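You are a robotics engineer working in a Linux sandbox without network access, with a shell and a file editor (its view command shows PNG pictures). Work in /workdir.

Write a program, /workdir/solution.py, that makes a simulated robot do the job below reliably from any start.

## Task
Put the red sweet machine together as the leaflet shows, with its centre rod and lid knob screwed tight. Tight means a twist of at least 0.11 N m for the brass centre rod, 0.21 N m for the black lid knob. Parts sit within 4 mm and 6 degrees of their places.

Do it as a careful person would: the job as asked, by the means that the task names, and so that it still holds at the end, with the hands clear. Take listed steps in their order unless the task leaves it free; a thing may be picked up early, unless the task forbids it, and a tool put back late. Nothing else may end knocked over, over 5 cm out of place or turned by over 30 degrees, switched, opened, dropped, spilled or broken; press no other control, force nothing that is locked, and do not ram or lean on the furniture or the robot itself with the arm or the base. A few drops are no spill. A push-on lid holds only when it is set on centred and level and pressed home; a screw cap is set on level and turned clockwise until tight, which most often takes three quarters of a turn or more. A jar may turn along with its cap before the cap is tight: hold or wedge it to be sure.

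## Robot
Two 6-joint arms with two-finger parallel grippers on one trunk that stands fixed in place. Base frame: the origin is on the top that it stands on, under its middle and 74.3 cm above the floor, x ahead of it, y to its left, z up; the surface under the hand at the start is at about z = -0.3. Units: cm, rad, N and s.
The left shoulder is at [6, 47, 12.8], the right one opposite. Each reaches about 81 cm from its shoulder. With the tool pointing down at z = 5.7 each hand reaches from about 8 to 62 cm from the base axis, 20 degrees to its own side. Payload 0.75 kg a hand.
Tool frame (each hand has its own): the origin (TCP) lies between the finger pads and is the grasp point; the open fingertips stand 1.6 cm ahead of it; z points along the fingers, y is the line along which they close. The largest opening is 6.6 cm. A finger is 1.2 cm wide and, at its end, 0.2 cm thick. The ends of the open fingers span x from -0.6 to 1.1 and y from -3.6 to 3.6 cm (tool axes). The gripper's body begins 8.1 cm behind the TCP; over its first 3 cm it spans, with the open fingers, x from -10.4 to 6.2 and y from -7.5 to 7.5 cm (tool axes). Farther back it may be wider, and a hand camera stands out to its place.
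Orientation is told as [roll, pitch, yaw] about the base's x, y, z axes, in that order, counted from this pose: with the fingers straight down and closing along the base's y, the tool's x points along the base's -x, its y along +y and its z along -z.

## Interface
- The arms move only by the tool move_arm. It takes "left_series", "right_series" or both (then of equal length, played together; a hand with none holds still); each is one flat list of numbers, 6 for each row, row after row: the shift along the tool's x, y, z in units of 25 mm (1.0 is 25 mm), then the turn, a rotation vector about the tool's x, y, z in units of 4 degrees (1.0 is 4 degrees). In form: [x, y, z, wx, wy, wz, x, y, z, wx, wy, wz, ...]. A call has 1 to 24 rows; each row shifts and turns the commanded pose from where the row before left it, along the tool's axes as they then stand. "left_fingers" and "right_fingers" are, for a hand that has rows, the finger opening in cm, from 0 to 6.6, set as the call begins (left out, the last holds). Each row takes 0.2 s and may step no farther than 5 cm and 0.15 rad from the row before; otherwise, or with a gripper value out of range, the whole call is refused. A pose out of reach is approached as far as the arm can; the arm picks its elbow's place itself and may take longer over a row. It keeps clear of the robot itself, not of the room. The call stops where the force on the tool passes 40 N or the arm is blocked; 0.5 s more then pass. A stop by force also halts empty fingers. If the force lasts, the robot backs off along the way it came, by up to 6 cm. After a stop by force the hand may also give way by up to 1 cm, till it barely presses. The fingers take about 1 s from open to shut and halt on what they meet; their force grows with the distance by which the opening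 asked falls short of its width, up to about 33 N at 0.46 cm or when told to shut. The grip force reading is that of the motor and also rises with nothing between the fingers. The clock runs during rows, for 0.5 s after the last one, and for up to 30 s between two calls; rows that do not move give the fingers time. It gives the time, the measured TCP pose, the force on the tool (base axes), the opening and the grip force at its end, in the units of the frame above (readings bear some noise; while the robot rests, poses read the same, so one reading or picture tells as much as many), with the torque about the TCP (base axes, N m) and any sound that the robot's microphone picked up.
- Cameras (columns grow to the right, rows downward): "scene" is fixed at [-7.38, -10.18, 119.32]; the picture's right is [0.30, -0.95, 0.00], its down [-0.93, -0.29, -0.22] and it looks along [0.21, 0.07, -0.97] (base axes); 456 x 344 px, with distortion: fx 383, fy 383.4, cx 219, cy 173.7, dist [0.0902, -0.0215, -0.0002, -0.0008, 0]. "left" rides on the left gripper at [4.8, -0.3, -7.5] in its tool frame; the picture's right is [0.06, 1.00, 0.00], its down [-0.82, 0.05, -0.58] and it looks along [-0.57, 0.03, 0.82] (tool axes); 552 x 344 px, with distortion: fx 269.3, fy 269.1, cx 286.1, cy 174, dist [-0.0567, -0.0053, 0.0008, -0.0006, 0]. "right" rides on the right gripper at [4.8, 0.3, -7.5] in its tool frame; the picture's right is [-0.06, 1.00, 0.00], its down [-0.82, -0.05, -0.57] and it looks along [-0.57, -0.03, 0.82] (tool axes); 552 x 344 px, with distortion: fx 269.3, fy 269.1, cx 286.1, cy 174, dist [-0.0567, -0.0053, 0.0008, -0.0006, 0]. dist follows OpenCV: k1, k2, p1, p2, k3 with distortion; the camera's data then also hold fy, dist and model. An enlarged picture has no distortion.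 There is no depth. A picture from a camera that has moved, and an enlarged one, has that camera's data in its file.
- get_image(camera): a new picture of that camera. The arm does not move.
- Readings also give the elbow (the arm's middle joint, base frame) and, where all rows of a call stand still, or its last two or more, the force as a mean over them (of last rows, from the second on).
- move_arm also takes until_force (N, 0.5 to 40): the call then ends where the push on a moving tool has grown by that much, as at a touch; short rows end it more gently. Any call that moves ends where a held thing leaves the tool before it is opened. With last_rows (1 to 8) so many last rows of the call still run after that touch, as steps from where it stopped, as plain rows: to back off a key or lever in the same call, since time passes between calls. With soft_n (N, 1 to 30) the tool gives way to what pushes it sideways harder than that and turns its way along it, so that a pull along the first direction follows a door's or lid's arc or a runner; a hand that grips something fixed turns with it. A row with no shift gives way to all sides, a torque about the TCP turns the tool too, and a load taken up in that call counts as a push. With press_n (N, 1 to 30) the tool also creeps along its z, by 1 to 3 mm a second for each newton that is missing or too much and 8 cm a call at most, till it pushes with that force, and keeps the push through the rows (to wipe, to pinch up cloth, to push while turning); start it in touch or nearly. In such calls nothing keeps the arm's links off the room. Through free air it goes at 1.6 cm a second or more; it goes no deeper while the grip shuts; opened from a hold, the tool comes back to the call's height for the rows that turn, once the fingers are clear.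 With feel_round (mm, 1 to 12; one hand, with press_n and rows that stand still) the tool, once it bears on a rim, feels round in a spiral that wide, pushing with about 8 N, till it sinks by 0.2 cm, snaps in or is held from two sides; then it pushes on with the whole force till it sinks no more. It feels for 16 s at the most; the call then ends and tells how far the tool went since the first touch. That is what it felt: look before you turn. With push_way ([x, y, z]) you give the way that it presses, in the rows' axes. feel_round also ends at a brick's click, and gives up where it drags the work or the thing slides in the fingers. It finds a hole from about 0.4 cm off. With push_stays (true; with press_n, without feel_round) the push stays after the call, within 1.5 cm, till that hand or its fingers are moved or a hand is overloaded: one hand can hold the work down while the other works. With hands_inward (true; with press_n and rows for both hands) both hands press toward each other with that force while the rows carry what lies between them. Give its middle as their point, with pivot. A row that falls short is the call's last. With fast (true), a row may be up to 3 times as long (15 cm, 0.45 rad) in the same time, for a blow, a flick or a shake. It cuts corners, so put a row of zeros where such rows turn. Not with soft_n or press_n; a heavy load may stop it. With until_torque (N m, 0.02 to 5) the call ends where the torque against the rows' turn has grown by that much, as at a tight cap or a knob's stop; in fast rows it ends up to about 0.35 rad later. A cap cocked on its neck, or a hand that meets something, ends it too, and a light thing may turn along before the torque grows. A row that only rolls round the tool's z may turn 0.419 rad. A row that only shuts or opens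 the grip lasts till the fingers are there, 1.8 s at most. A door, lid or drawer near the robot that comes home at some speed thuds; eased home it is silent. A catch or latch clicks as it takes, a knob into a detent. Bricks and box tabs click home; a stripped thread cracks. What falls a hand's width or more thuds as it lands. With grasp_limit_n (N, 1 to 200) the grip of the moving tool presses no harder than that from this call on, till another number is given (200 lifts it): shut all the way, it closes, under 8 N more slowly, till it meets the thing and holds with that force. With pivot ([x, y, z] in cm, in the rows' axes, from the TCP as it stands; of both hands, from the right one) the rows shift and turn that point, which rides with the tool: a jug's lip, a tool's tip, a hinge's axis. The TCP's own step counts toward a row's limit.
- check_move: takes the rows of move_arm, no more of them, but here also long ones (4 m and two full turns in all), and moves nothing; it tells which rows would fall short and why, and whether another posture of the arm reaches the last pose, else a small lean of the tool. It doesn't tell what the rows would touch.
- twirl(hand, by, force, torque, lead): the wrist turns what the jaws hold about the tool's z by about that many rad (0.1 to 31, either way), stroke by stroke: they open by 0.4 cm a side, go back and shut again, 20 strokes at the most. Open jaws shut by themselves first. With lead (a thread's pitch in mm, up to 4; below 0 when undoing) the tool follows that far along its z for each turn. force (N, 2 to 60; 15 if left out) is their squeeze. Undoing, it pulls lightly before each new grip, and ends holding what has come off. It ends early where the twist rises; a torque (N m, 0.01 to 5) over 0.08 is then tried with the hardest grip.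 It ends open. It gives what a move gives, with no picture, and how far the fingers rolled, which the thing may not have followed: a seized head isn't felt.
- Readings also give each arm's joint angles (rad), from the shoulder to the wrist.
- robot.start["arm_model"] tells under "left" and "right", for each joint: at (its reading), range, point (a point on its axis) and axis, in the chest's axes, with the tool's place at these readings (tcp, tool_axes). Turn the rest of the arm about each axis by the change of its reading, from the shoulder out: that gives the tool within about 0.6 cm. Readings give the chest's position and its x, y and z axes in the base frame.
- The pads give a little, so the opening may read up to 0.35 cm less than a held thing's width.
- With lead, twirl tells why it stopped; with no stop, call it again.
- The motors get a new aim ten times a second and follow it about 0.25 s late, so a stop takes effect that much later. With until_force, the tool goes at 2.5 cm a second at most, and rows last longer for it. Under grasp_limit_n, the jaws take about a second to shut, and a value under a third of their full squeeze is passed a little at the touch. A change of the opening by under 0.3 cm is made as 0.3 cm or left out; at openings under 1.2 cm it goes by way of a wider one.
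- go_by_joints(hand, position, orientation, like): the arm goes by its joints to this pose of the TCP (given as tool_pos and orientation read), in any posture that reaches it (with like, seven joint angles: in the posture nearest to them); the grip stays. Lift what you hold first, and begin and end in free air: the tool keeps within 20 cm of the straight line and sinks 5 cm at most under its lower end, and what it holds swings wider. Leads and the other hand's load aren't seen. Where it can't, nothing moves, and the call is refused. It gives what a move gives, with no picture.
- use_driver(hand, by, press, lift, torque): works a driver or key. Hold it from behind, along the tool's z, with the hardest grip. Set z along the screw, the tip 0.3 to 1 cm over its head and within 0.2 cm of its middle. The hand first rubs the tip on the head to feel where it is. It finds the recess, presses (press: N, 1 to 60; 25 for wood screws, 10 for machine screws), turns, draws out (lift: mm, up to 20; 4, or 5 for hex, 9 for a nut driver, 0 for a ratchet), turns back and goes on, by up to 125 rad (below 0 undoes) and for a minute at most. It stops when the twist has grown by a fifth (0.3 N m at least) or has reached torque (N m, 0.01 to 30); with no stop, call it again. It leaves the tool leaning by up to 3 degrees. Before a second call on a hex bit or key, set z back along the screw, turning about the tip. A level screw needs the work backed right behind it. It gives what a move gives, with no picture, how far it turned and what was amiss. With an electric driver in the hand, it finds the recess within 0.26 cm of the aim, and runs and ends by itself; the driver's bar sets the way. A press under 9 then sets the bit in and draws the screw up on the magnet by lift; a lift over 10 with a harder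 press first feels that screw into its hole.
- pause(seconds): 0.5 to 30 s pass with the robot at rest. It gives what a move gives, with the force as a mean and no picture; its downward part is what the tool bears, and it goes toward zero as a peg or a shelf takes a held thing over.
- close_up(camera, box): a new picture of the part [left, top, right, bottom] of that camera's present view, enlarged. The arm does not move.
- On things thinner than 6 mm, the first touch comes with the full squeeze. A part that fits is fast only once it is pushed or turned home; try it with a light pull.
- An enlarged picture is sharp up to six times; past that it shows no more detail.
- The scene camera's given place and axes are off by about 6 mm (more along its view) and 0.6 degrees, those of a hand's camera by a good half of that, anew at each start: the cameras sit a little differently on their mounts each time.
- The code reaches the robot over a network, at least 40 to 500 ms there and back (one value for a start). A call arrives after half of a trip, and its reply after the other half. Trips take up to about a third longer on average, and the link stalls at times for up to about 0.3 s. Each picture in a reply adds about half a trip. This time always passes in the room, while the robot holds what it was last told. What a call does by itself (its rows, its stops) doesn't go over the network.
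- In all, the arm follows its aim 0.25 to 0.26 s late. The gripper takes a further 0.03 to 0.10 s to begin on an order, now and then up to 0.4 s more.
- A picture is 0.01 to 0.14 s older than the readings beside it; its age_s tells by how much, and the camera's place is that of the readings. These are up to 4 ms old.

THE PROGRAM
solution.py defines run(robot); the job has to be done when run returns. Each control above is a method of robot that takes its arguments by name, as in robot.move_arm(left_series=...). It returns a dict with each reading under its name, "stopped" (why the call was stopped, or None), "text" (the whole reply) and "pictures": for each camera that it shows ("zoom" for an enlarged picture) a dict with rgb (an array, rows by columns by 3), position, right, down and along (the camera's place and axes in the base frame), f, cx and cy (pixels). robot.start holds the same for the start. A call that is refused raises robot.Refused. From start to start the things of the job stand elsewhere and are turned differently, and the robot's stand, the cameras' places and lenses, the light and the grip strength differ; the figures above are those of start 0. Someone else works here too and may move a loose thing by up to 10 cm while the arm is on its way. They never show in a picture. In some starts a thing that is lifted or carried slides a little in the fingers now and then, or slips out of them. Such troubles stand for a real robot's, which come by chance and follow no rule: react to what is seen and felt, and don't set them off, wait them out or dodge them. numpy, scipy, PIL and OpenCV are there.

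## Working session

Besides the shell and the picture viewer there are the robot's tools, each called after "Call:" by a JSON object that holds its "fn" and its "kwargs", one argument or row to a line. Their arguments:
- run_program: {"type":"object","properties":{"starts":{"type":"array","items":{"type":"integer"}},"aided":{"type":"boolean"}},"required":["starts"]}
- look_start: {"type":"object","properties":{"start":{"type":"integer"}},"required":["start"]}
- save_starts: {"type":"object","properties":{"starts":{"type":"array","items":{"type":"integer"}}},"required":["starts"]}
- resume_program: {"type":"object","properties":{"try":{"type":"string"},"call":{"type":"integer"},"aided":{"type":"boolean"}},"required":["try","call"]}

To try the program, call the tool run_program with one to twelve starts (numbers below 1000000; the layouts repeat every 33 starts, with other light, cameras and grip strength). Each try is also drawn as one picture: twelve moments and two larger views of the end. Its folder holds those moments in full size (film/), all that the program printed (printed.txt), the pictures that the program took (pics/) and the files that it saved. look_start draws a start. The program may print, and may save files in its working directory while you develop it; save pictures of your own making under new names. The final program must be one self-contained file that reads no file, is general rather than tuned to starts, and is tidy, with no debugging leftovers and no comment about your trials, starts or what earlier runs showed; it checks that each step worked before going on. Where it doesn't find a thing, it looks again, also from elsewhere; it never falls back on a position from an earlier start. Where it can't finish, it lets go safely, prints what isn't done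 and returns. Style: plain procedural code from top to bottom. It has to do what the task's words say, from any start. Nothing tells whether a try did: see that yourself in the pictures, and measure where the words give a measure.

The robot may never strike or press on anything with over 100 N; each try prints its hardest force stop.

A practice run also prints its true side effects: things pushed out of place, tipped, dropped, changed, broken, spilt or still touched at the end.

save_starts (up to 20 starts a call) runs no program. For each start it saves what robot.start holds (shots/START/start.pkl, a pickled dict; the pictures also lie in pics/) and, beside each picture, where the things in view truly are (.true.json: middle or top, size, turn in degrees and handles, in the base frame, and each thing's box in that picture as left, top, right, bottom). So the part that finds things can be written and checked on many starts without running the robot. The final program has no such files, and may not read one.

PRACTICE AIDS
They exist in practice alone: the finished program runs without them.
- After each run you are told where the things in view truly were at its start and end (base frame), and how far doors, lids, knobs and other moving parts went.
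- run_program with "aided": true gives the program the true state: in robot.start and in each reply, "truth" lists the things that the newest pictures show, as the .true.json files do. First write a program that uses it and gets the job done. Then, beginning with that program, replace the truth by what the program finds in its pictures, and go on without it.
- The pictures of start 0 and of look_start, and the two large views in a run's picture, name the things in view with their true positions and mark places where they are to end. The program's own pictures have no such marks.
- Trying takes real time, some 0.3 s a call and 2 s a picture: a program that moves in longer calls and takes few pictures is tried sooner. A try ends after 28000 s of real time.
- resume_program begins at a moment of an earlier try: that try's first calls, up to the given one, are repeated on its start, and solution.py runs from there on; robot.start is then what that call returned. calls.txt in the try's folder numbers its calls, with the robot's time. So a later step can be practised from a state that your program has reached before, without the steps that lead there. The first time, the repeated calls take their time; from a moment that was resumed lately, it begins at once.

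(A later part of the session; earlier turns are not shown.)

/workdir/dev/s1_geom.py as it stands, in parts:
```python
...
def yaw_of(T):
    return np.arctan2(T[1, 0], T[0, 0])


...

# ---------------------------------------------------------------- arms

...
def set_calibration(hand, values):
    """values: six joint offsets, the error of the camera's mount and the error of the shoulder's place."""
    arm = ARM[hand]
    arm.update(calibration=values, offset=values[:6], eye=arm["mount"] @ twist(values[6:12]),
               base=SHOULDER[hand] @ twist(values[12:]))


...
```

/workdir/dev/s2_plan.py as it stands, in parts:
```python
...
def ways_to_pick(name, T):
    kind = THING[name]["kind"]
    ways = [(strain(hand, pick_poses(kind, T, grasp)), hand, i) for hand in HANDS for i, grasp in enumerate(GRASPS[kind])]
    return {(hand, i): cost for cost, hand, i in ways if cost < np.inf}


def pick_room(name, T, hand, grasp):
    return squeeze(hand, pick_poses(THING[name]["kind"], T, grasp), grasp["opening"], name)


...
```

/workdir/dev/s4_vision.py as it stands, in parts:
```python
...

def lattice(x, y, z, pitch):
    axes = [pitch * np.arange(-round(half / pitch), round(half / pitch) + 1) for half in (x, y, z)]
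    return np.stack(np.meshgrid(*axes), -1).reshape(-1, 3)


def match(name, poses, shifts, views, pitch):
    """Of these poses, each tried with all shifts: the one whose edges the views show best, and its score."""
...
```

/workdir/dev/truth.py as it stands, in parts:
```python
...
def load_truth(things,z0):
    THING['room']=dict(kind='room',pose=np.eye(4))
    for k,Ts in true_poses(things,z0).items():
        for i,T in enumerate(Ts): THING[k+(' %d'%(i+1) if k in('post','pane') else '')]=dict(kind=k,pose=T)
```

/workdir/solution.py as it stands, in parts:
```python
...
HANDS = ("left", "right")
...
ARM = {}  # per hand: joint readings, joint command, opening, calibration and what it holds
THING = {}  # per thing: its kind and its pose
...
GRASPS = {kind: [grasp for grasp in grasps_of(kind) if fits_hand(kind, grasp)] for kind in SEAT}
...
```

```bash
cd /workdir/dev && cat s5_calib.py s7_job.py s8_screw.py dbg.py e_lib.py e7.py truth.py build.py p1.py
```

```text
# ---------------------------------------------------------------- calibrating the arms and cameras on the body

SIGHTINGS = []  # hand, joint readings, the deck's pose in the camera, the weight of that pose, and the deck's stand
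STANDS = []  # x, y and yaw of each place at which the body has stood
NOMINAL = np.r_[np.zeros(14), 0.5, np.zeros(3)]
PLAY = np.array([0.018, 0.004, 0.014, 0.04, 0.04, 0.04] + [0.35] * 3 + [0.005] * 3 + [0.2, 0.2, 0.6] + [0.006] * 3)


def wake(robot):
    start = robot.start
    for hand in HANDS:
        ARM[hand] = dict(held=None, anchored=False, way=np.zeros(6), trim=np.zeros(6), lens=lens_of(start["pictures"][hand]))
    take_readings(start)
    for hand, arm in ARM.items():
        arm["command"] = arm["q"]
        arm["mount"] = inv(SHOULDER[hand] @ chain(arm["q"])[0]) @ camera_pose(start["pictures"][hand])
        set_calibration(hand, NOMINAL)
    SCENE.update(lens=lens_of(start["pictures"]["scene"]), pose=shift(z=NOMINAL[14]) @ camera_pose(start["pictures"]["scene"]))
    THING["room"] = dict(kind="room", pose=np.eye(4))


def upright(x, y, yaw, z=0.0):
    return shift(x, y, z) @ turn(z=yaw)


def fit_body(view, slack):
    """The body's pose as one view shows it, sought within slack of where it is believed to be. None if unclear."""
    T = THING["body"]["pose"]
    if slack > 0.3:
        poses = [T @ shift(z=z) @ turn(z=yaw) for yaw in slack * np.linspace(-0.03, 0.03, 5) for z in slack * np.array([-0.3, 0, 0.3])]
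        T = match("body", poses, lattice(slack, slack, 0, 0.35), [view], 0.5)[1]
        T = refine("body", T, [view], [1] * 3 + [0.05] * 3, T @ shift(z=DECK), 0.7)["pose"]
    fit = refine("body", T, [view], [0.5] * 3 + [0.02] * 3, T @ shift(z=DECK), 0.3)
    return fit if fit["share"] > 0.6 and fit["count"] > 60 else None


def note_sighting(hand, view, fit):
    covariance = np.linalg.inv(fit["information"] + 1e-3 * np.eye(6)) + np.diag([0.03] * 3 + [0.0017] * 3) ** 2
    weight = np.linalg.cholesky(np.linalg.inv(covariance)).T
    SIGHTINGS.append((hand, ARM[hand]["q"], inv(view["pose"]) @ fit["pose"] @ shift(z=DECK), weight, len(STANDS) - 1))


def solve_calibration():
    """Fit both arms' errors and the body's place to all sightings. Returns how far each sighting is off, in sigmas."""
    def misses(values):
        stands = values[36:].reshape(-1, 3)
        rows = []
        for hand, errors in zip(HANDS, values[:36].reshape(2, 18)):
            set_calibration(hand, NOMINAL + PLAY * errors)
        for hand, q, seen, weight, stand in SIGHTINGS:
            off = inv(tool(hand, q) @ ARM[hand]["eye"] @ seen) @ upright(*stands[stand], DECK)
            rows.append(weight @ np.r_[off[:3, 3], off[2, 1], off[0, 2], off[1, 0]])
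        return np.array(rows)

    def costs(values):
        rows = misses(values)
        return np.r_[(rows / (1 + (rows ** 2).sum(1, keepdims=True) / 25) ** 0.3).ravel(), values[:36],
                     0.01 * (values[36:] - guess[36:])]

    guess = np.concatenate([(ARM[hand]["calibration"] - NOMINAL) / PLAY for hand in HANDS] + STANDS)
    values = least_squares(costs, guess, x_scale="jac", max_nfev=25, ftol=1e-5).x
    STANDS[:] = values[36:].reshape(-1, 3)
    move_body(upright(*STANDS[-1]))
    return np.sqrt((misses(values) ** 2).mean(1))


def move_body(T):
    """Put the body at T, with all that has been fitted to it."""
    change = T @ inv(THING["body"]["pose"])
    for name, thing in THING.items():
        if name == "body" or thing.get("fitted"):
            thing["pose"] = change @ thing["pose"]


def deck_points():
    return apply(THING["body"]["pose"], lattice(6, 6, 0, 3) + (0, 0, DECK + 0.1))


def calibrate(robot, hand, wanted=8):
    """Look at the body from postures that differ as much as can be, and fit the arm's errors to what is seen."""
    points, tried, good = deck_points(), [], 0
    postures = np.array([q for q, way in viewpoints(hand, points.mean(0), (20, 42), 2500) if unit(way)[2] > 0.55])
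    merit = -np.linalg.norm((postures - ARM[hand]["q"]) * (0, 1, 1, 1, 1, 0.3), axis=1)
    while good < wanted and len(tried) < 2 * wanted + 4 and np.isfinite(merit).any():
        q = postures[merit.argmax()]
        merit[merit.argmax()] = -np.inf
        if clearance(hand, q) < 6 or tool(hand, q)[2, 3] < 19 or in_sight(sight(hand, q), points, ("body",)).mean() < 0.9:
            continue
        travel(robot, hand, q)
        slack = (3.5, 3.5, 2, 1.5, 0.7)[min(good, 4)]
        view = photograph(robot, hand, deck_points(), 1.5 + slack)
        fit = fit_body(view, slack)
        if fit:
            note_sighting(hand, view, fit)
            good = sum(off < 3 for off, sighting in zip(solve_calibration(), SIGHTINGS) if sighting[0] == hand)
        tried.append(q)
        novelty = np.min([np.linalg.norm((postures - old) * (2, 1.5, 1.5, 1, 1, 0.5), axis=1) for old in tried], axis=0)
        merit = np.where(np.isfinite(merit), novelty, merit)
    if good < wanted - 3:
        raise Trouble(f"the {hand} camera can't make out the body")


# ---------------------------------------------------------------- picking up

def points_of(name):
    return apply(pose_of(name), SKIN[THING[name]["kind"]])


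def look_again(robot, hand, name, earlier=(), slack=1.0):
    """Fit a loose part's pose to a new picture from where the hand is, and to earlier views."""
    thing = THING[name]
    views = list(earlier) + [photograph(robot, hand, points_of(name), 0.8 + slack)]
    T = match(name, [thing["pose"]], lattice(slack, slack, 0, 0.15), views, 0.2)[1]
    lean = 0.04 if thing["kind"] in ("post", "pane", "coin plate") else 0.004
    fit = refine(name, T, views, (0.5, 0.5, 0.1, lean, lean, 0.1), span=0.3)
    say('look',name,fit['share'],fit['count'],six(inv(thing['pose'])@fit['pose']))
    thing["pose"] = fit["pose"]
    return views


def check_grip(robot, hand):
    arm = ARM[hand]
    name = arm["held"]
    view = photograph(robot, hand, points_of(name), 0.8)
    fit = refine(name, pose_of(name), [view], (0.15, 0.05, 0.1, 0.02, 0.03, 0.02), tool(hand) @ shift(z=1), 0.1)
    grip = inv(tool(hand)) @ fit["pose"]
    say('grip',name,fit['share'],fit['count'],six(shift(z=-1)@grip@inv(arm['grip'])@shift(z=1)),arm['width'])
    arm["grip"] = grip


def pick(robot, hand, name, grasp):
    arm, thing = ARM[hand], THING[name]
    at = thing["pose"] @ grasp["pose"]
    last = unit((at @ arm["eye"])[:3, 3] - at[:3, 3] - at[:3, 2] * grasp["away"])
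    go_and_see(robot, hand, points_of(name), (16, 26), lambda way: abs(unit(way) @ last - 0.5), (name,))
    views = look_again(robot, hand, name)
    travel(robot, hand, joints(hand, pick_poses(thing["kind"], thing["pose"], grasp)[2]))
    look_again(robot, hand, name, views, 0.3)
    set_fingers(robot, hand, grasp["opening"], 1)
    at = thing["pose"] @ grasp["pose"]
    glide(robot, hand, at @ shift(z=-0.5), pace=0.7)
    glide(robot, hand, at, pace=0.2)
    settle(robot, hand, at)
    say('at',six(inv(at)@tool(hand)))
    r = set_fingers(robot, hand, 0, 6)
    say('shut',six(inv(at)@tool(hand)),arm['width'],r[hand+'_gripper_force'])
    off = inv(tool(hand)) @ at
    arm.update(held=name, grip=shift(off[0, 3], 0, off[2, 3]) @ turn(y=rotvec(off)[1]) @ inv(grasp["pose"]))
    glide(robot, hand, shift(z=lift_of(thing["kind"])) @ at, pace=0.5)
    check_grip(robot, hand)


def body_from_here(robot, hand):
    view = photograph(robot, hand)
    T = THING["body"]["pose"]
    fit = refine("body", T, [view], [0.1] * 3 + [0.003] * 3, T @ shift(z=DECK), 0.35)
    say('body',fit['share'],fit['count'],six(shift(z=-DECK)@inv(T)@fit['pose']@shift(z=DECK)))
    return fit["pose"]


def release(robot, hand, grasp):
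    arm = ARM[hand]
    THING[arm["held"]]["pose"] = pose_of(arm["held"])
    set_fingers(robot, hand, grasp["width"] + 0.8, 4)
    arm["held"] = None
    glide(robot, hand, tool(hand) @ shift(z=1.2 - grasp["away"]), pace=0.7)


def lower(robot, hand, goal, steer_above, floor, step=0.2):
    """Lower the held part till its foot is floor above the goal, or till it stalls. Returns where its foot then is.

    While its foot is higher than steer_above, it is kept over the goal.
    """
    def foot():
        return pose_of(ARM[hand]["held"])[:3, 3] - goal[:3, 3]

    stall = 0
    while foot()[2] > floor and stall < 0.65:
        before = foot()
        steer = -0.6 * before[:2] * (before[2] > steer_above)
        drop = min(step, before[2] - floor + 0.15)
        r=nudge(robot, hand, np.r_[steer, -drop])
        stall = max(0, stall + drop - 2 * (before - foot())[2])
        DBG.setdefault('low',[]).append('(%d %d %.2f|%.0f)'%(*(foot()[:2]@goal[:2,:2]*100),foot()[2],r[hand+'_wrist_force'][2]))
    say(' '.join(DBG.pop('low',[])))
    return foot()


# ---------------------------------------------------------------- screwing

PITCH, THREAD_TURN = 0.125, 24.5
TWIST = {"rod": 0.16, "knob": 0.28}


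def stroke_angles(hand, name, grasp):
    """The widest clockwise sweep about the part's axis that the hand can make with this grasp."""
    sweeps, before = [[]], None
    for angle in np.arange(0, -4 * np.pi, -0.1):
        T = THING[name]["pose"] @ turn(z=angle) @ grasp["pose"]
        q = joints(hand, T)
        fine = strain(hand, [T, shift(z=0.5) @ T]) < 0.8 and squeeze(hand, [shift(z=-0.2) @ T], grasp["opening"], name, 0) < np.inf
        if not fine or before is None or np.abs(q - before).max() > 0.5:
            sweeps.append([])
        if fine:
            sweeps[-1].append(angle)
        before = q
    return np.array(max(sweeps, key=len))


def plan_strokes(name):
    """The hand, the grasp, the sweep and the angle at which to come in and go out."""
    best, least = None, np.inf
    for grasp in sorted({g["tilt"]: g for g in GRASPS[THING[name]["kind"]]}.values(), key=lambda g: abs(g["tilt"])):
        for hand in HANDS if abs(grasp["tilt"]) / 20 < least - 0.5 else ():
            angles = stroke_angles(hand, name, grasp)
            doors = [(abs(angle - angles.mean()), angle) for angle in angles
                     if reach(hand, THING[name]["pose"] @ turn(z=angle) @ grasp["pose"] @ shift(z=-grasp["away"])) is not None]
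            cost = abs(grasp["tilt"]) / 20 + 30 / max(len(angles), 1)
            if doors and len(angles) > 6 and cost < least:
                best, least = (hand, grasp, angles, min(doors)[1]), cost
    if best is None:
        raise Trouble(f"no hand can turn the {name}")
    return best


def screw_tight(robot, name):
    hand, grasp, angles, door = plan_strokes(name)
    thing = THING[name]
    say('SCREW',hand,grasp['tilt'],len(angles))

    def at(angle, press=0.0):
        return thing["pose"] @ shift(z=-press) @ turn(z=angle) @ grasp["pose"]

    def sweep(start, end, pace, press=0.0):
        return [joints(hand, at(angle, press)) for angle in np.linspace(start, end, int(abs(end - start) / pace) + 2)]

    travel(robot, OTHER[hand], PARKED)
    set_fingers(robot, hand, grasp["opening"], 1)
    travel(robot, hand, joints(hand, at(door) @ shift(z=-grasp["away"])))
    glide(robot, hand, at(door), pace=0.7)
    angle, turned, stops = door, 0, 0
    while stops < 2 and turned < 2 * THREAD_TURN:
        follow(robot, hand, sweep(angle, angles[0], 0.12))
        move_body(body_from_here(robot, hand))
        settle(robot, hand, at(angles[0]))
        set_fingers(robot, hand, 0, 4)
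        reply = follow(robot, hand, sweep(angles[0], angles[-1], 0.1, 0.25), learn=False, until_torque=TWIST[thing["kind"]])
        angle = min(angles, key=lambda a: apart(at(a), tool(hand))[1])
        stroke = angles[0] - angle
        stops = 0 if not reply["stopped"] else 1 if stroke > 0.8 else stops + 1
        say(turned+stroke,stroke,reply['stopped'],reply[hand+'_wrist_torque'],reply[hand+'_wrist_force'],ARM[hand]['width'],six(inv(at(angle))@tool(hand)),[(t['centre'],t['yaw']) for t in DBG['truth'] if name in t['name'] or 'body' in t['name']])
        set_fingers(robot, hand, grasp["opening"], 3)
        thing["pose"] = thing["pose"] @ shift(z=-PITCH * np.clip(THREAD_TURN - turned, 0, stroke) / (2 * np.pi))
        turned += stroke
    follow(robot, hand, sweep(angle, door, 0.12))
    glide(robot, hand, at(door) @ shift(z=-grasp["away"]), pace=0.7)
    if stops < 2:
        raise Trouble(f"the {name} doesn't get tight")



# ======== dev only
import pickle,base64,time,traceback
np.set_printoptions(suppress=True,linewidth=200)
DBG=dict(calls=0,n=0,truth={},save=True)
class Spy:
    def __init__(s,r): s.r=r; s.start=r.start; s.Refused=r.Refused
    def __getattr__(s,k):
        def f(**a):
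            DBG['calls']+=1; rep=getattr(s.r,k)(**a); DBG['last']=rep
            if rep.get('truth') and rep.get('pictures'): DBG['truth']=rep['truth']
            return rep
        return f
def say(*a): print('[%d]'%DBG['calls'],*[np.round(x,3) if isinstance(x,(np.ndarray,float,tuple)) else x for x in a],flush=True)
def six(T): return np.r_[T[:3,3],np.degrees(rotvec(T))].round(2)
def checkpoint(label):
    for t in THING.values(): t.pop('views',None)
    pickle.dump((ARM,THING,SCENE,SIGHTINGS,STANDS,DBG['calls']),open('state_%d.pkl'%DBG['calls'],'wb')); say('CHECKPOINT',label)
def restore():
    a,t,s,si,st,c=pickle.loads(base64.b64decode(STATE)); ARM.update(a); THING.update(t); SCENE.update(s); SIGHTINGS[:]=si; STANDS[:]=st; DBG['calls']=c
def overlay(view,items,label,k=2):
    im=cv2.resize(np.clip(view['tone']*1.05,0,255).astype(np.uint8)[...,::-1],None,fx=k,fy=k,interpolation=cv2.INTER_CUBIC).copy()
    for name,T,col in items:
        for p in visible_edges(view,name,T)[1]: cv2.circle(im,tuple(int(v) for v in ((p+.5)*k-.5)*8),10,col,-1,cv2.LINE_AA,3)
    DBG['n']+=1; cv2.imwrite('o%04d_%03d_%s.jpg'%(DBG['calls'],DBG['n'],label.replace(' ','')),im)
_refine=refine
def refine(name,T,views,spread,about=None,span=0.4):
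    f=_refine(name,T,views,spread,about,span)
    if DBG['save'] and span<0.65:
        for v in views: overlay(v,[(name,T,(0,0,255)),(name,f['pose'],(0,255,0))],name)
    return f
def truth_in_body():
    P=true_poses(DBG['truth'],0)
    if 'body' in P: DBG['B']=P['body'][0]
    return {k:[inv(DBG['B'])@T for T in v] for k,v in P.items()}
def hover(robot,kind,place):
    names=[n for n,t in THING.items() if t['kind']==kind and not t.get('fitted')]; ways=ways_to_place(kind,place)
    ps=[(plan_direct(n,THING[n]['pose'],ways),n) for n in names]; (c,hand,i,goal),name=min([p for p in ps if p[0]],key=lambda p:p[0][0])
    g=GRASPS[kind][i]; arm=ARM[hand]; say('PLAN',name,hand,g['tilt'],c)
    travel(robot,OTHER[hand],PARKED); set_fingers(robot,hand,OPEN,1)
    pick(robot,hand,name,g)
    _,entry,_,short=SEAT[kind]; top=max(entry,DECK-goal[2,3])+HOVER
    B=THING['body']['pose']
    travel(robot,hand,joints(hand,shift(z=top)@B@goal@inv(arm['grip'])))
    check_grip(robot,hand); B=body_from_here(robot,hand)
    arm['job']=(name,g,goal,B); checkpoint('hover '+name); return hand
def insert(robot,hand):
    arm=ARM[hand]; name,g,goal,B=arm['job']; kind=THING[name]['kind']; _,entry,_,short=SEAT[kind]
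    for dx,dy in [(0,0),(0,0),(0,.12),(0,-.12),(.12,0),(-.12,0)]:
        G=B@goal@shift(dx,dy); glide(robot,hand,shift(z=entry+1.2)@G@inv(arm['grip']),pace=.4); glide(robot,hand,shift(z=entry+.8)@G@inv(arm['grip']),pace=.2)
        if lower(robot,hand,G,entry,max(entry-.8,0))[2]<entry-.45:
            z=lower(robot,hand,G,99,short+.8,.6)[2]
            if z<short+1: z=lower(robot,hand,G,99,short-.5*(short==0),.3)[2]
            return z<short+.8
def screw(robot,hand,limit):
    arm=ARM[hand]; name,g,goal,B=arm['job']; z0=z=(inv(B@goal)@pose_of(name))[2,3]; total=0
    def at(q6):
        T=shift(z=z)@B@goal; q=joints(hand,T@inv(arm['grip'])); return joints(hand,T@turn(z=q[5]-q6)@inv(arm['grip']))
    while total<40:
        q6=arm['q'][5]; o=[]
        while q6<2.5:
            d=min(.6,2.6-q6); path=[]
            for i in range(int(d/.12)+1): q6+=d/(int(d/.12)+1); path.append(at(q6))
            total+=d; z=z0-total/6.28*.125
            r=follow(robot,hand,path,learn=False); o.append('%.2f/%d'%(r[hand+'_wrist_torque'][2],1000*(arm['q'][5]-arm['command'][5])))
            if r[hand+'_wrist_torque'][2]>limit: total+=10
        photograph(robot,hand); say(total,' '.join(o),[(t['foot_top_z'],t['yaw']) for t in DBG['truth'] if name in t['name'] or 'body' in t['name']])
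        if total<40: set_fingers(robot,hand,g['width']+1.2,3); follow(robot,hand,[at(a) for a in np.linspace(q6,-2.6,40)[1:]],learn=False); set_fingers(robot,hand,0,4)
def finish(robot,hand):
    name,g,goal,B=ARM[hand]['job']
    release(robot,hand,g); THING[name].update(fitted=True,pose=THING['body']['pose']@goal)
    photograph(robot,'scene'); say('truth',*[six(T) for T in truth_in_body().get(THING[name]['kind'],[]) if T[2,3]>3]); checkpoint('done '+name)
def run(robot):
    robot=Spy(robot); wake(robot)
    th=robot.start['truth']; load_truth(th,th[0]['foot_top_z'][0]); say(list(THING))
    THING.setdefault('leaflet',dict(kind='leaflet',pose=upright(60,0,-np.pi/2)))
    B=THING['body']['pose']; STANDS.append(np.array([B[0,3],B[1,3],yaw_of(B)]))
    for h in HANDS: travel(robot,h,PARKED)
    for h in HANDS: calibrate(robot,h); travel(robot,h,PARKED)
    checkpoint('calibrated')
    for kind in SEAT:
        for pl in places(kind):
            hand=hover(robot,kind,pl)
            if not insert(robot,hand): return
            if kind in('rod','knob'): screw(robot,hand,.18 if kind=='rod' else .3)
            finish(robot,hand)
KINDS={'body':'body','coin':'coin plate','wheel':'wheel','stirrer':'stirrer','rod':'rod','corner post':'post','window':'pane','red lid':'lid','knob':'knob','post rack':'post rack','pane rack':'pane rack','leaflet':'leaflet'}
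def true_poses(things,z0):
    out={}
    for t in things:
        k=[v for s,v in KINDS.items() if s in t['name']][0]; c=np.array(t['centre'])-[0,0,z0]
        T=frame(c)@turn(z=np.radians(t['yaw']))
        if k=='coin plate': T=T@turn(x=np.radians(t['tilt']))@shift(y=1.31)
        if k=='body': T=T@shift(y=1.7)
        out.setdefault(k,[]).append(T@shift(z=-t['size'][2]/2))
    return out
def load_truth(things,z0):
    THING['room']=dict(kind='room',pose=np.eye(4))
    for k,Ts in true_poses(things,z0).items():
        for i,T in enumerate(Ts): THING[k+(' %d'%(i+1) if k in('post','pane') else '')]=dict(kind=k,pose=T)
"""build.py [test.py [state.pkl]] -> ../solution.py"""
import sys,base64,os,glob
d=os.path.dirname(os.path.abspath(__file__))
src=''.join(open(f).read() for f in sorted(glob.glob(d+'/s[0-9]_*.py'))).rstrip()+'\n'
if len(sys.argv)>1:
    src+=open(d+'/truth.py').read()+open(d+'/dbg.py').read()+open(d+'/e_lib.py').read()
    src+='STATE=%r\n'%(base64.b64encode(open(sys.argv[2],'rb').read()) if len(sys.argv)>2 else None)+open(d+'/'+sys.argv[1]).read()
open(d+'/../solution.py','w').write(src); compile(src,'solution.py','exec')
import json,time,sys
for f in ('s1_geom','s2_plan','truth'): exec(open(f+'.py').read())
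for s in map(int,sys.argv[1:]):
    th=max((json.load(open('../shots/%d/pics/000_%s.true.json'%(s,c)))['things'] for c in ('scene','left','right')),key=len)
    z0=th[0]['foot_top_z'][0]; THING.clear(); load_truth(th,z0); t0=time.time(); o=[]
    for h in HANDS:
        ARM[h]=dict(q=np.array([0,-.5,1.6,0,1.9,0]),width=6.6,held=None,mount=np.eye(4)); c=np.zeros(18); c[14]=-z0; set_calibration(h,c)
    for k in SEAT:
        left=[n for n in THING if THING[n]['kind']==k]; o.append('|'+k[:2])
        for pl in sorted(places(k),key=lambda p:-ways_to_place(k,p)[0][0]):
            if not left: break
            ways=ways_to_place(k,pl); ps=[(plan_direct(n,THING[n]['pose'],ways),n) for n in left]; ps=[p for p in ps if p[0]]
            if ps: p,n=min(ps,key=lambda p:p[0][0]); o.append('%s%d(%.1f)'%(p[1][0],GRASPS[k][p[2]]['tilt'],p[0]))
            else:
                n=left[0]; t1=time.time(); p=plan_two_grasps(n,THING[n]['pose'],ways); o.append('XX'+('%s%d>%s>%s%d[%.0fs]'%(p[0][0],GRASPS[k][p[1]]['tilt'],p[2][:3,3].round(),p[3][0],GRASPS[k][p[4]]['tilt'],time.time()-t1) if p else '!!!!!!'))
            THING[n]['pose']=THING['body']['pose']@pl; left.remove(n)
    print(s,' '.join(o),'%.0fs'%(time.time()-t0),flush=True)
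```

```bash
cd /workdir/dev && python3 - <<'E'
s=open('s4_vision.py').read()
blk='''def lattice(x, y, z, pitch):
    axes = [pitch * np.arange(-round(half / pitch), round(half / pitch) + 1) for half in (x, y, z)]
    return np.stack(np.meshgrid(*axes), -1).reshape(-1, 3)


'''
assert blk in s
open('s4_vision.py','w').write(s.replace(blk,''))
g=open('s1_geom.py').read()
g=g.replace('# ---------------------------------------------------------------- arms',blk+'# ---------------------------------------------------------------- arms')
open('s1_geom.py','w').write(g)
E
(timeout 500 python3 p1.py 0 1 5 7 8 9 10 14 > /tmp/a.txt 2>&1 &) ; timeout 500 python3 p1.py 16 17 18 19 24 27 29 30 32; sleep 5; cat /tmp/a.txt
```

```text
16 |co XXr-8>[  7. -19.   0.]>l8[0s] |wh l0(0.0) |st |ro l25(0.4) |po l16(0.5) l16(0.2) l35(0.8) r-16(0.2) |pa l-35(1.4) l16(0.2) l8(0.0) l-8(0.0) |li r45(1.3) |kn l35(1.0) 3s
17 |co XXr45>[  7. -19.   0.]>l8[1s] |wh l0(0.0) |st l8(0.6) |ro r-16(0.2) |po r-8(0.0) r35(2.2) r-25(0.8) r0(0.0) |pa l-55(2.6) l25(0.5) l16(0.2) l-16(0.2) |li r-25(0.4) |kn r-25(0.7) 6s
18 |co r0(0.9) |wh l0(0.0) |st r0(0.5) |ro r8(0.0) |po r8(0.0) r0(0.0) r0(0.0) r25(0.8) |pa l0(0.3) l16(0.2) l16(0.2) XXl-35>[19. 21. 20.]>r25[2s] |li r-8(0.0) |kn r-8(0.3) 7s
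19 |co XXr-35>[  7. -19.   0.]>l8[0s] |wh l0(0.0) |st l0(0.5) |ro l8(0.0) |po l35(1.2) r16(0.2) r16(0.2) r-45(2.7) |pa l-8(0.0) l0(0.0) l0(0.0) l0(0.0) |li r35(0.8) |kn r-35(1.0) 5s
24 |co r8(0.8) |wh l0(0.0) |st l-16(0.7) |ro r8(0.0) |po r8(0.0) r0(0.0) r0(0.0) r8(0.0) |pa l16(0.2) l25(0.4) l-16(0.2) XXl-35>[21. 20. 20.]>r-25[3s] |li r0(0.0) |kn l-16(0.4) 8s
27 |co r-8(1.1) |wh l8(0.0) |st l0(0.5) |ro r-16(0.2) |po r-8(0.0) l35(0.8) r-25(0.8) r0(0.0) |pa l35(1.3) l65(4.5) l25(0.4) l-25(0.4) |li r-25(0.4) |kn r25(0.7) 6s
29 |co XXr-35>[  7. -19.   0.]>l8[0s] |wh l0(0.0) |st l0(0.5) |ro l16(0.2) |po r-16(0.2) r-8(0.0) r-45(2.7) r-25(1.4) |pa l-45(1.8) l25(0.4) l8(0.0) l-8(0.0) |li r35(0.8) |kn r-25(1.0) 5s
30 |co r8(0.8) |wh l8(0.0) |st l8(0.6) |ro r16(0.2) |po r-8(0.0) r-25(1.7) r-16(0.5) r0(0.0) |pa l35(1.6) l25(0.6) l-25(0.4) XXl-35>[19. -8. 19.]>r-25[2s] |li r16(0.2) |kn r-16(0.4) 7s
32 |co XXr55>[ 9. 11.  0.]>l-8[1s] |wh |st l0(0.0) |ro l16(0.2) |po l8(0.0) l25(0.4) l25(0.4) r-8(0.0) |pa l-16(0.2) l8(0.0) l0(0.0) l0(0.0) |li r-35(0.8) |kn l16(0.4) 6s
0 |co r-16(1.3) |wh r0(0.0) |st l-8(0.6) |ro r-8(0.0) |po r-8(0.4) r0(0.0) r0(0.0) r0(0.0) |pa l35(1.3) l35(1.0) XXl-35>[21. 20. 20.]>r-25[3s] l25(0.4) |li r-8(0.0) |kn r-8(0.3) 11s
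1 |co l45(2.3) |wh l0(0.0) |st l0(0.5) |ro l16(0.2) |po r55(1.9) l55(2.8) r-35(0.8) XXr-65>[ 19. -13.  20.]>l0[4s] |pa l-16(0.2) l16(0.2) l0(0.0) l0(0.0) |li r55(1.9) |kn l0(0.3) 12s
5 |co r-35(2.0) |wh r0(0.0) |st l0(0.5) |ro r0(0.0) |po r0(0.0) r0(0.0) r-8(0.0) r0(0.0) |pa l8(0.3) l16(0.2) XXl-35>[19. 21. 20.]>r25[3s] l16(0.2) |li r-8(0.0) |kn r0(0.3) 10s
7 |co r45(2.3) |wh r8(0.0) |st l16(0.7) |ro r0(0.0) |po r0(0.0) r0(0.0) r0(0.0) r0(0.0) |pa r45(2.0) r45(2.0) l35(1.0) XXl-35>[21. 20. 20.]>r-25[3s] |li r0(0.0) |kn r0(0.3) 11s
8 |co XXr-25>[  7. -19.   0.]>l8[0s] |wh l0(0.0) |st XX!!!!!! |ro l8(0.0) |po r-25(0.5) r-16(0.2) l45(2.8) r-45(2.7) |pa l35(1.3) l35(1.0) l8(0.0) l-8(0.0) |li r35(0.9) |kn r35(1.0) 5s
9 |co l8(0.8) |wh l0(0.0) |st l0(0.5) |ro r8(0.1) |po r0(0.0) r-25(0.8) r-16(0.5) r0(0.0) |pa l35(1.0) l55(4.2) l16(0.2) l-16(0.2) |li r-16(0.2) |kn r-16(0.4) 5s
```

View /workdir/pics/leaf.png

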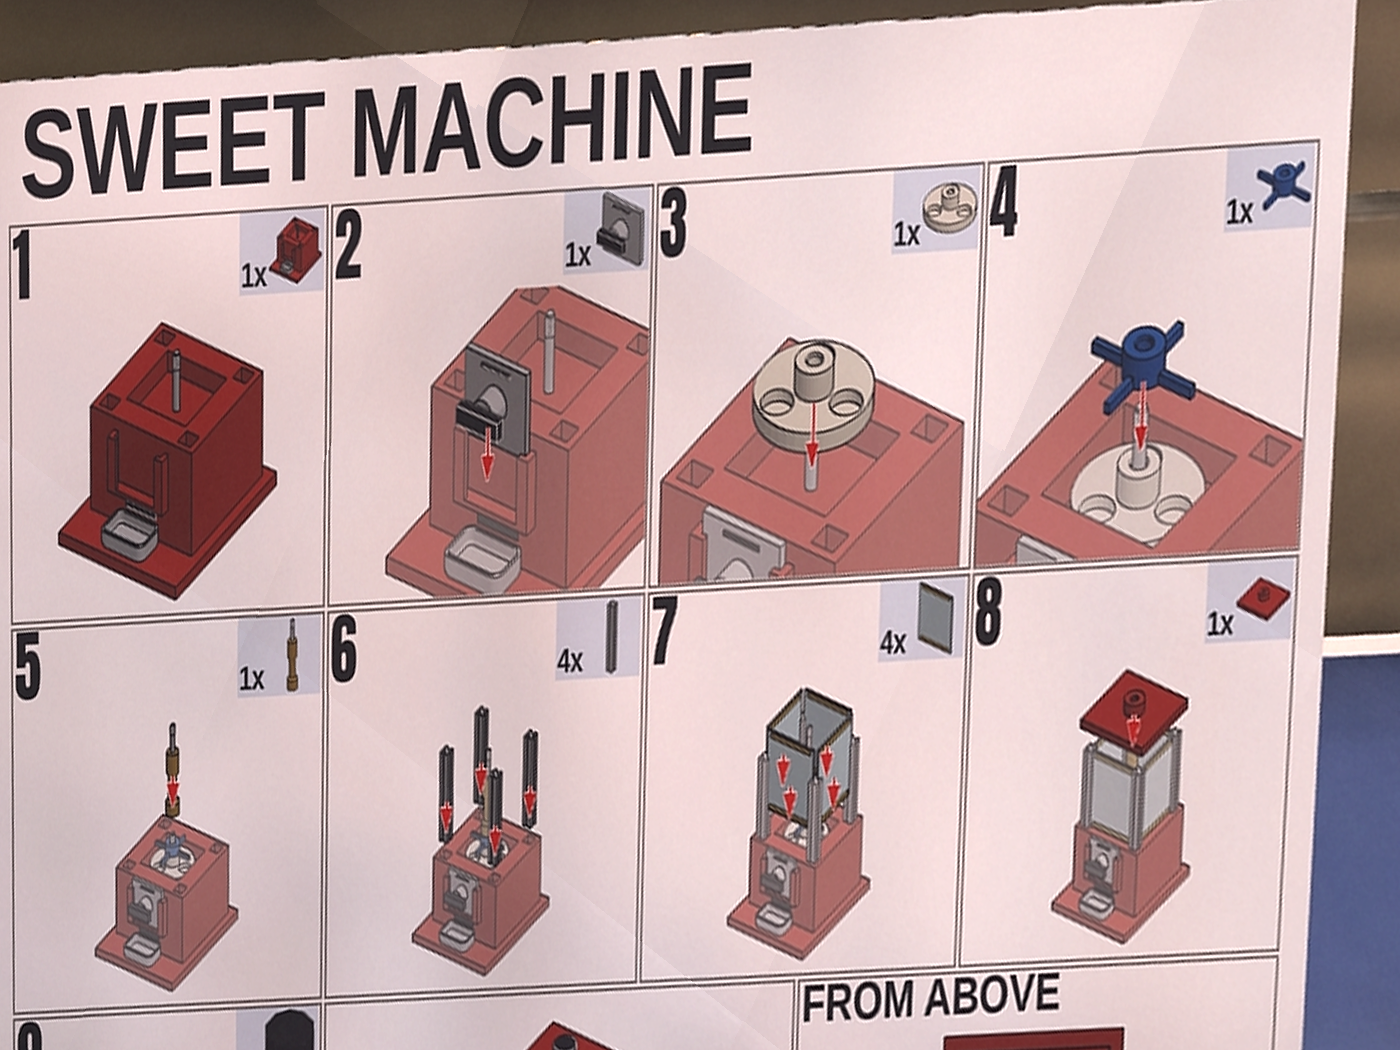

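```bash
cd /workdir/dev && cat /tmp/a.txt | tail -2; cat > a.py <<'E'
import json,time,sys
for f in ('s1_geom','s2_plan','truth'): exec(open(f+'.py').read())
s=8
th=max((json.load(open('../shots/%d/pics/000_%s.true.json'%(s,c)))['things'] for c in ('scene','left','right')),key=len)
z0=th[0]['foot_top_z'][0]; THING.clear(); load_truth(th,z0)
for h in HANDS:
    ARM[h]=dict(q=np.array([0,-.5,1.6,0,1.9,0]),width=6.6,held=None,mount=np.eye(4)); c=np.zeros(18); c[14]=-z0; set_calibration(h,c)
for n,t in THING.items(): print(n,t['pose'][:3,3].round(1),np.degrees(yaw_of(t['pose'])).round())
T=THING['stirrer']['pose']
w=ways_to_pick('stirrer',T); print(len(w))
print([(h,GRASPS['stirrer'][i]['tilt'],round(c,1),pick_room('stirrer',T,h,GRASPS['stirrer'][i])) for (h,i),c in w.items()][:20])
for k in GRASPS: print(k,len(GRASPS[k]),sorted({g['tilt'] for g in GRASPS[k]}))
E
python3 a.py
```

```text
9 |co l8(0.8) |wh l0(0.0) |st l0(0.5) |ro r8(0.1) |po r0(0.0) r-25(0.8) r-16(0.5) r0(0.0) |pa l35(1.0) l55(4.2) l16(0.2) l-16(0.2) |li r-16(0.2) |kn r-16(0.4) 5s
10 |co l8(0.8) |wh l0(0.0) |st l0(0.5) |ro l8(0.0) |po r0(0.0) r0(0.0) r-25(0.8) r8(0.4) |pa XXl-35>[27. -8. 19.]>r25[1s] l8(0.0) l8(0.0) l0(0.0) |li r-16(0.2) |kn r8(0.3) 7s
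room [0. 0. 0.] 0.0
body [36.   7.3 -0. ] -93.0
post 1 [ 31.8 -12.5   0.6] -95.0
post 2 [ 38.5 -13.2   0.6] -95.0
post 3 [ 31.1 -19.5   0.6] -95.0
post 4 [ 37.8 -20.1   0.6] -95.0
pane 1 [36.5 32.5  0.5] -75.0
pane 2 [41.3 33.8  0.5] -75.0
pane 3 [46.6 35.2  0.5] -75.0
pane 4 [51.4 36.4  0.5] -75.0
coin plate [51.1 -7.7  0.1] -62.0
wheel [13.3 -2.4  0. ] -87.0
stirrer [39.1 20.6  0. ] -94.0
lid [ 24.6 -37.1   0. ] 161.0
rod [29.1 -4.9  0. ] -92.0
knob [ 47.5 -22.1   0. ] 173.0
post rack [ 31. -16.   0.] -95.0
51
[('left', 35, np.float64(0.5), inf), ('left', -35, 0, inf), ('left', 0, 0, inf), ('left', 8, 0, inf), ('left', -8, 0, inf), ('left', 16, 0, inf), ('left', -16, 0, inf), ('left', 25, np.float64(0.6), inf), ('left', -25, 0, inf), ('left', 35, np.float64(1.4), inf), ('left', -35, 0, inf), ('left', 45, np.float64(1.1), inf), ('left', -35, np.float64(0.0), inf), ('left', 35, 0, inf), ('left', -35, 0, inf), ('left', 0, 0, inf), ('left', 8, 0, inf), ('left', -8, 0, inf), ('left', 16, 0, inf), ('left', -16, 0, inf)]
coin plate 24 [-45, -35, -25, -16, -8, 0, 8, 16, 25, 35, 45, 55]
wheel 288 [-45, -35, -25, -16, -8, 0, 8, 16, 25, 35, 45, 55]
stirrer 64 [-45, -35, -25, -16, -8, 0, 8, 16, 25, 35, 45, 55]
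rod 456 [-90, -78, -65, -55, -45, -35, -25, -16, -8, 0, 8, 16, 25, 35, 45, 55, 65, 78, 90]
post 228 [-90, -78, -65, -55, -45, -35, -25, -16, -8, 0, 8, 16, 25, 35, 45, 55, 65, 78, 90]
pane 334 [-90, -78, -65, -55, -45, -35, -25, -16, -8, 0, 8, 16, 25, 35, 45, 55, 65, 78, 90]
lid 288 [-45, -35, -25, -16, -8, 0, 8, 16, 25, 35, 45, 55]
knob 288 [-45, -35, -25, -16, -8, 0, 8, 16, 25, 35, 45, 55]
```

```bash
cd /workdir/dev && cat > a.py <<'E'
import json,time,sys
for f in ('s1_geom','s2_plan','truth'): exec(open(f+'.py').read())
R={}
for s in range(33):
    seen={}
    for c in ('scene','left','right'):
        for t in json.load(open('../shots/%d/pics/000_%s.true.json'%(s,c)))['things']: seen[t['name'],tuple(t['centre'])]=t
    for t in seen.values(): R.setdefault(t['name'].rstrip(' 1234'),[]).append(t['centre'][:2]+[t['yaw']]+t['size'])
for k,v in R.items():
    v=np.array(v); print(k,len(v),v.min(0),v.max(0))
print(list(seen.values())[1])
P=[json.load(open('../shots/%d/pics/000_scene.json'%s)) for s in range(33)]
print(np.round([p['position'] for p in P]).tolist())
E
python3 a.py
```

```text
red sweet machine body 33 [  15.6  -14.3 -179.    15.6   19.    13.7] [ 37.6  14.9 104.   15.6  19.   13.7]
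grooved corner post 132 [  12.9  -39.9 -108.     1.6    1.6   12.8] [ 47.6  -6.8 -67.    1.6   1.6  12.8]
yellow-edged window pane 130 [   8.5   17.3 -115.     9.5    0.3   10.9] [ 51.4  43.5 -62.    9.5   0.3  10.9]
coin plate 33 [   2.7  -39.9 -169.     5.9    3.2    5.5] [ 54.4  10.4 178.    5.9   3.2   5.5]
white dispensing wheel 32 [  -1.2   -2.4 -114.     7.5    7.5    2.4] [ 52.8  30.2 172.    7.5   7.5   2.4]
blue stirrer 32 [   2.4   -4.6 -175.     6.8    6.8    1.4] [ 47.4  27.2 176.    6.8   6.8   1.4]
square red lid 33 [   7.   -56.1 -176.    13.2   13.2    2.8] [ 46.6 -23.7 175.   13.2  13.2   2.8]
brass centre rod 32 [  23.3  -23.2 -129.     2.2    2.2   12. ] [ 48.9   9.2 -55.    2.2   2.2  12. ]
black lid knob 33 [  -2.3  -39.  -161.     3.2    3.2    1.8] [ 51.6  21.6 173.    3.2   3.2   1.8]
holed post rack 32 [  16.1  -36.4 -108.    12.    20.     2. ] [ 39.6 -10.5 -67.   12.   20.    2. ]
slotted pane rack 4 [  15.5   17.3 -115.    12.4   20.     2.6] [ 30.   41.8 -66.   12.4  20.    2.6]
sweet machine leaflet 2 [ 57.6  -5.3 -94.   42.   19.3  26.5] [ 64.2  12.3 -94.   42.   19.3  26.5]
{'name': 'grooved corner post', 'centre': [24.0, -7.2, 6.5], 'size': [1.6, 1.6, 12.8], 'yaw': -104.0, 'tilt': 0, 'foot_top_z': [0.1, 12.9]}
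[[-7.0, -10.0, 119.0], [-4.0, -51.0, 99.0], [-17.0, 67.0, 115.0], [-42.0, -90.0, 110.0], [-32.0, 61.0, 64.0], [-25.0, 62.0, 79.0], [-22.0, 55.0, 85.0], [-20.0, 44.0, 95.0], [-19.0, 53.0, 74.0], [-9.0, 50.0, 102.0], [-12.0, -107.0, 148.0], [-16.0, 63.0, 125.0], [-79.0, -96.0, 111.0], [-7.0, 14.0, 107.0], [12.0, -5.0, 108.0], [-20.0, -48.0, 88.0], [-5.0, -130.0, 124.0], [-40.0, -64.0, 62.0], [-25.0, 54.0, 89.0], [2.0, -5.0, 112.0], [-42.0, -108.0, 146.0], [8.0, 0.0, 115.0], [12.0, 62.0, 84.0], [5.0, 54.0, 89.0], [-19.0, 51.0, 81.0], [-12.0, 63.0, 122.0], [-3.0, -7.0, 108.0], [-4.0, 59.0, 102.0], [-26.0, 55.0, 122.0], [-35.0, -130.0, 102.0], [-43.0, -103.0, 141.0], [-2.0, -57.0, 100.0], [-28.0, -64.0, 69.0]]
```

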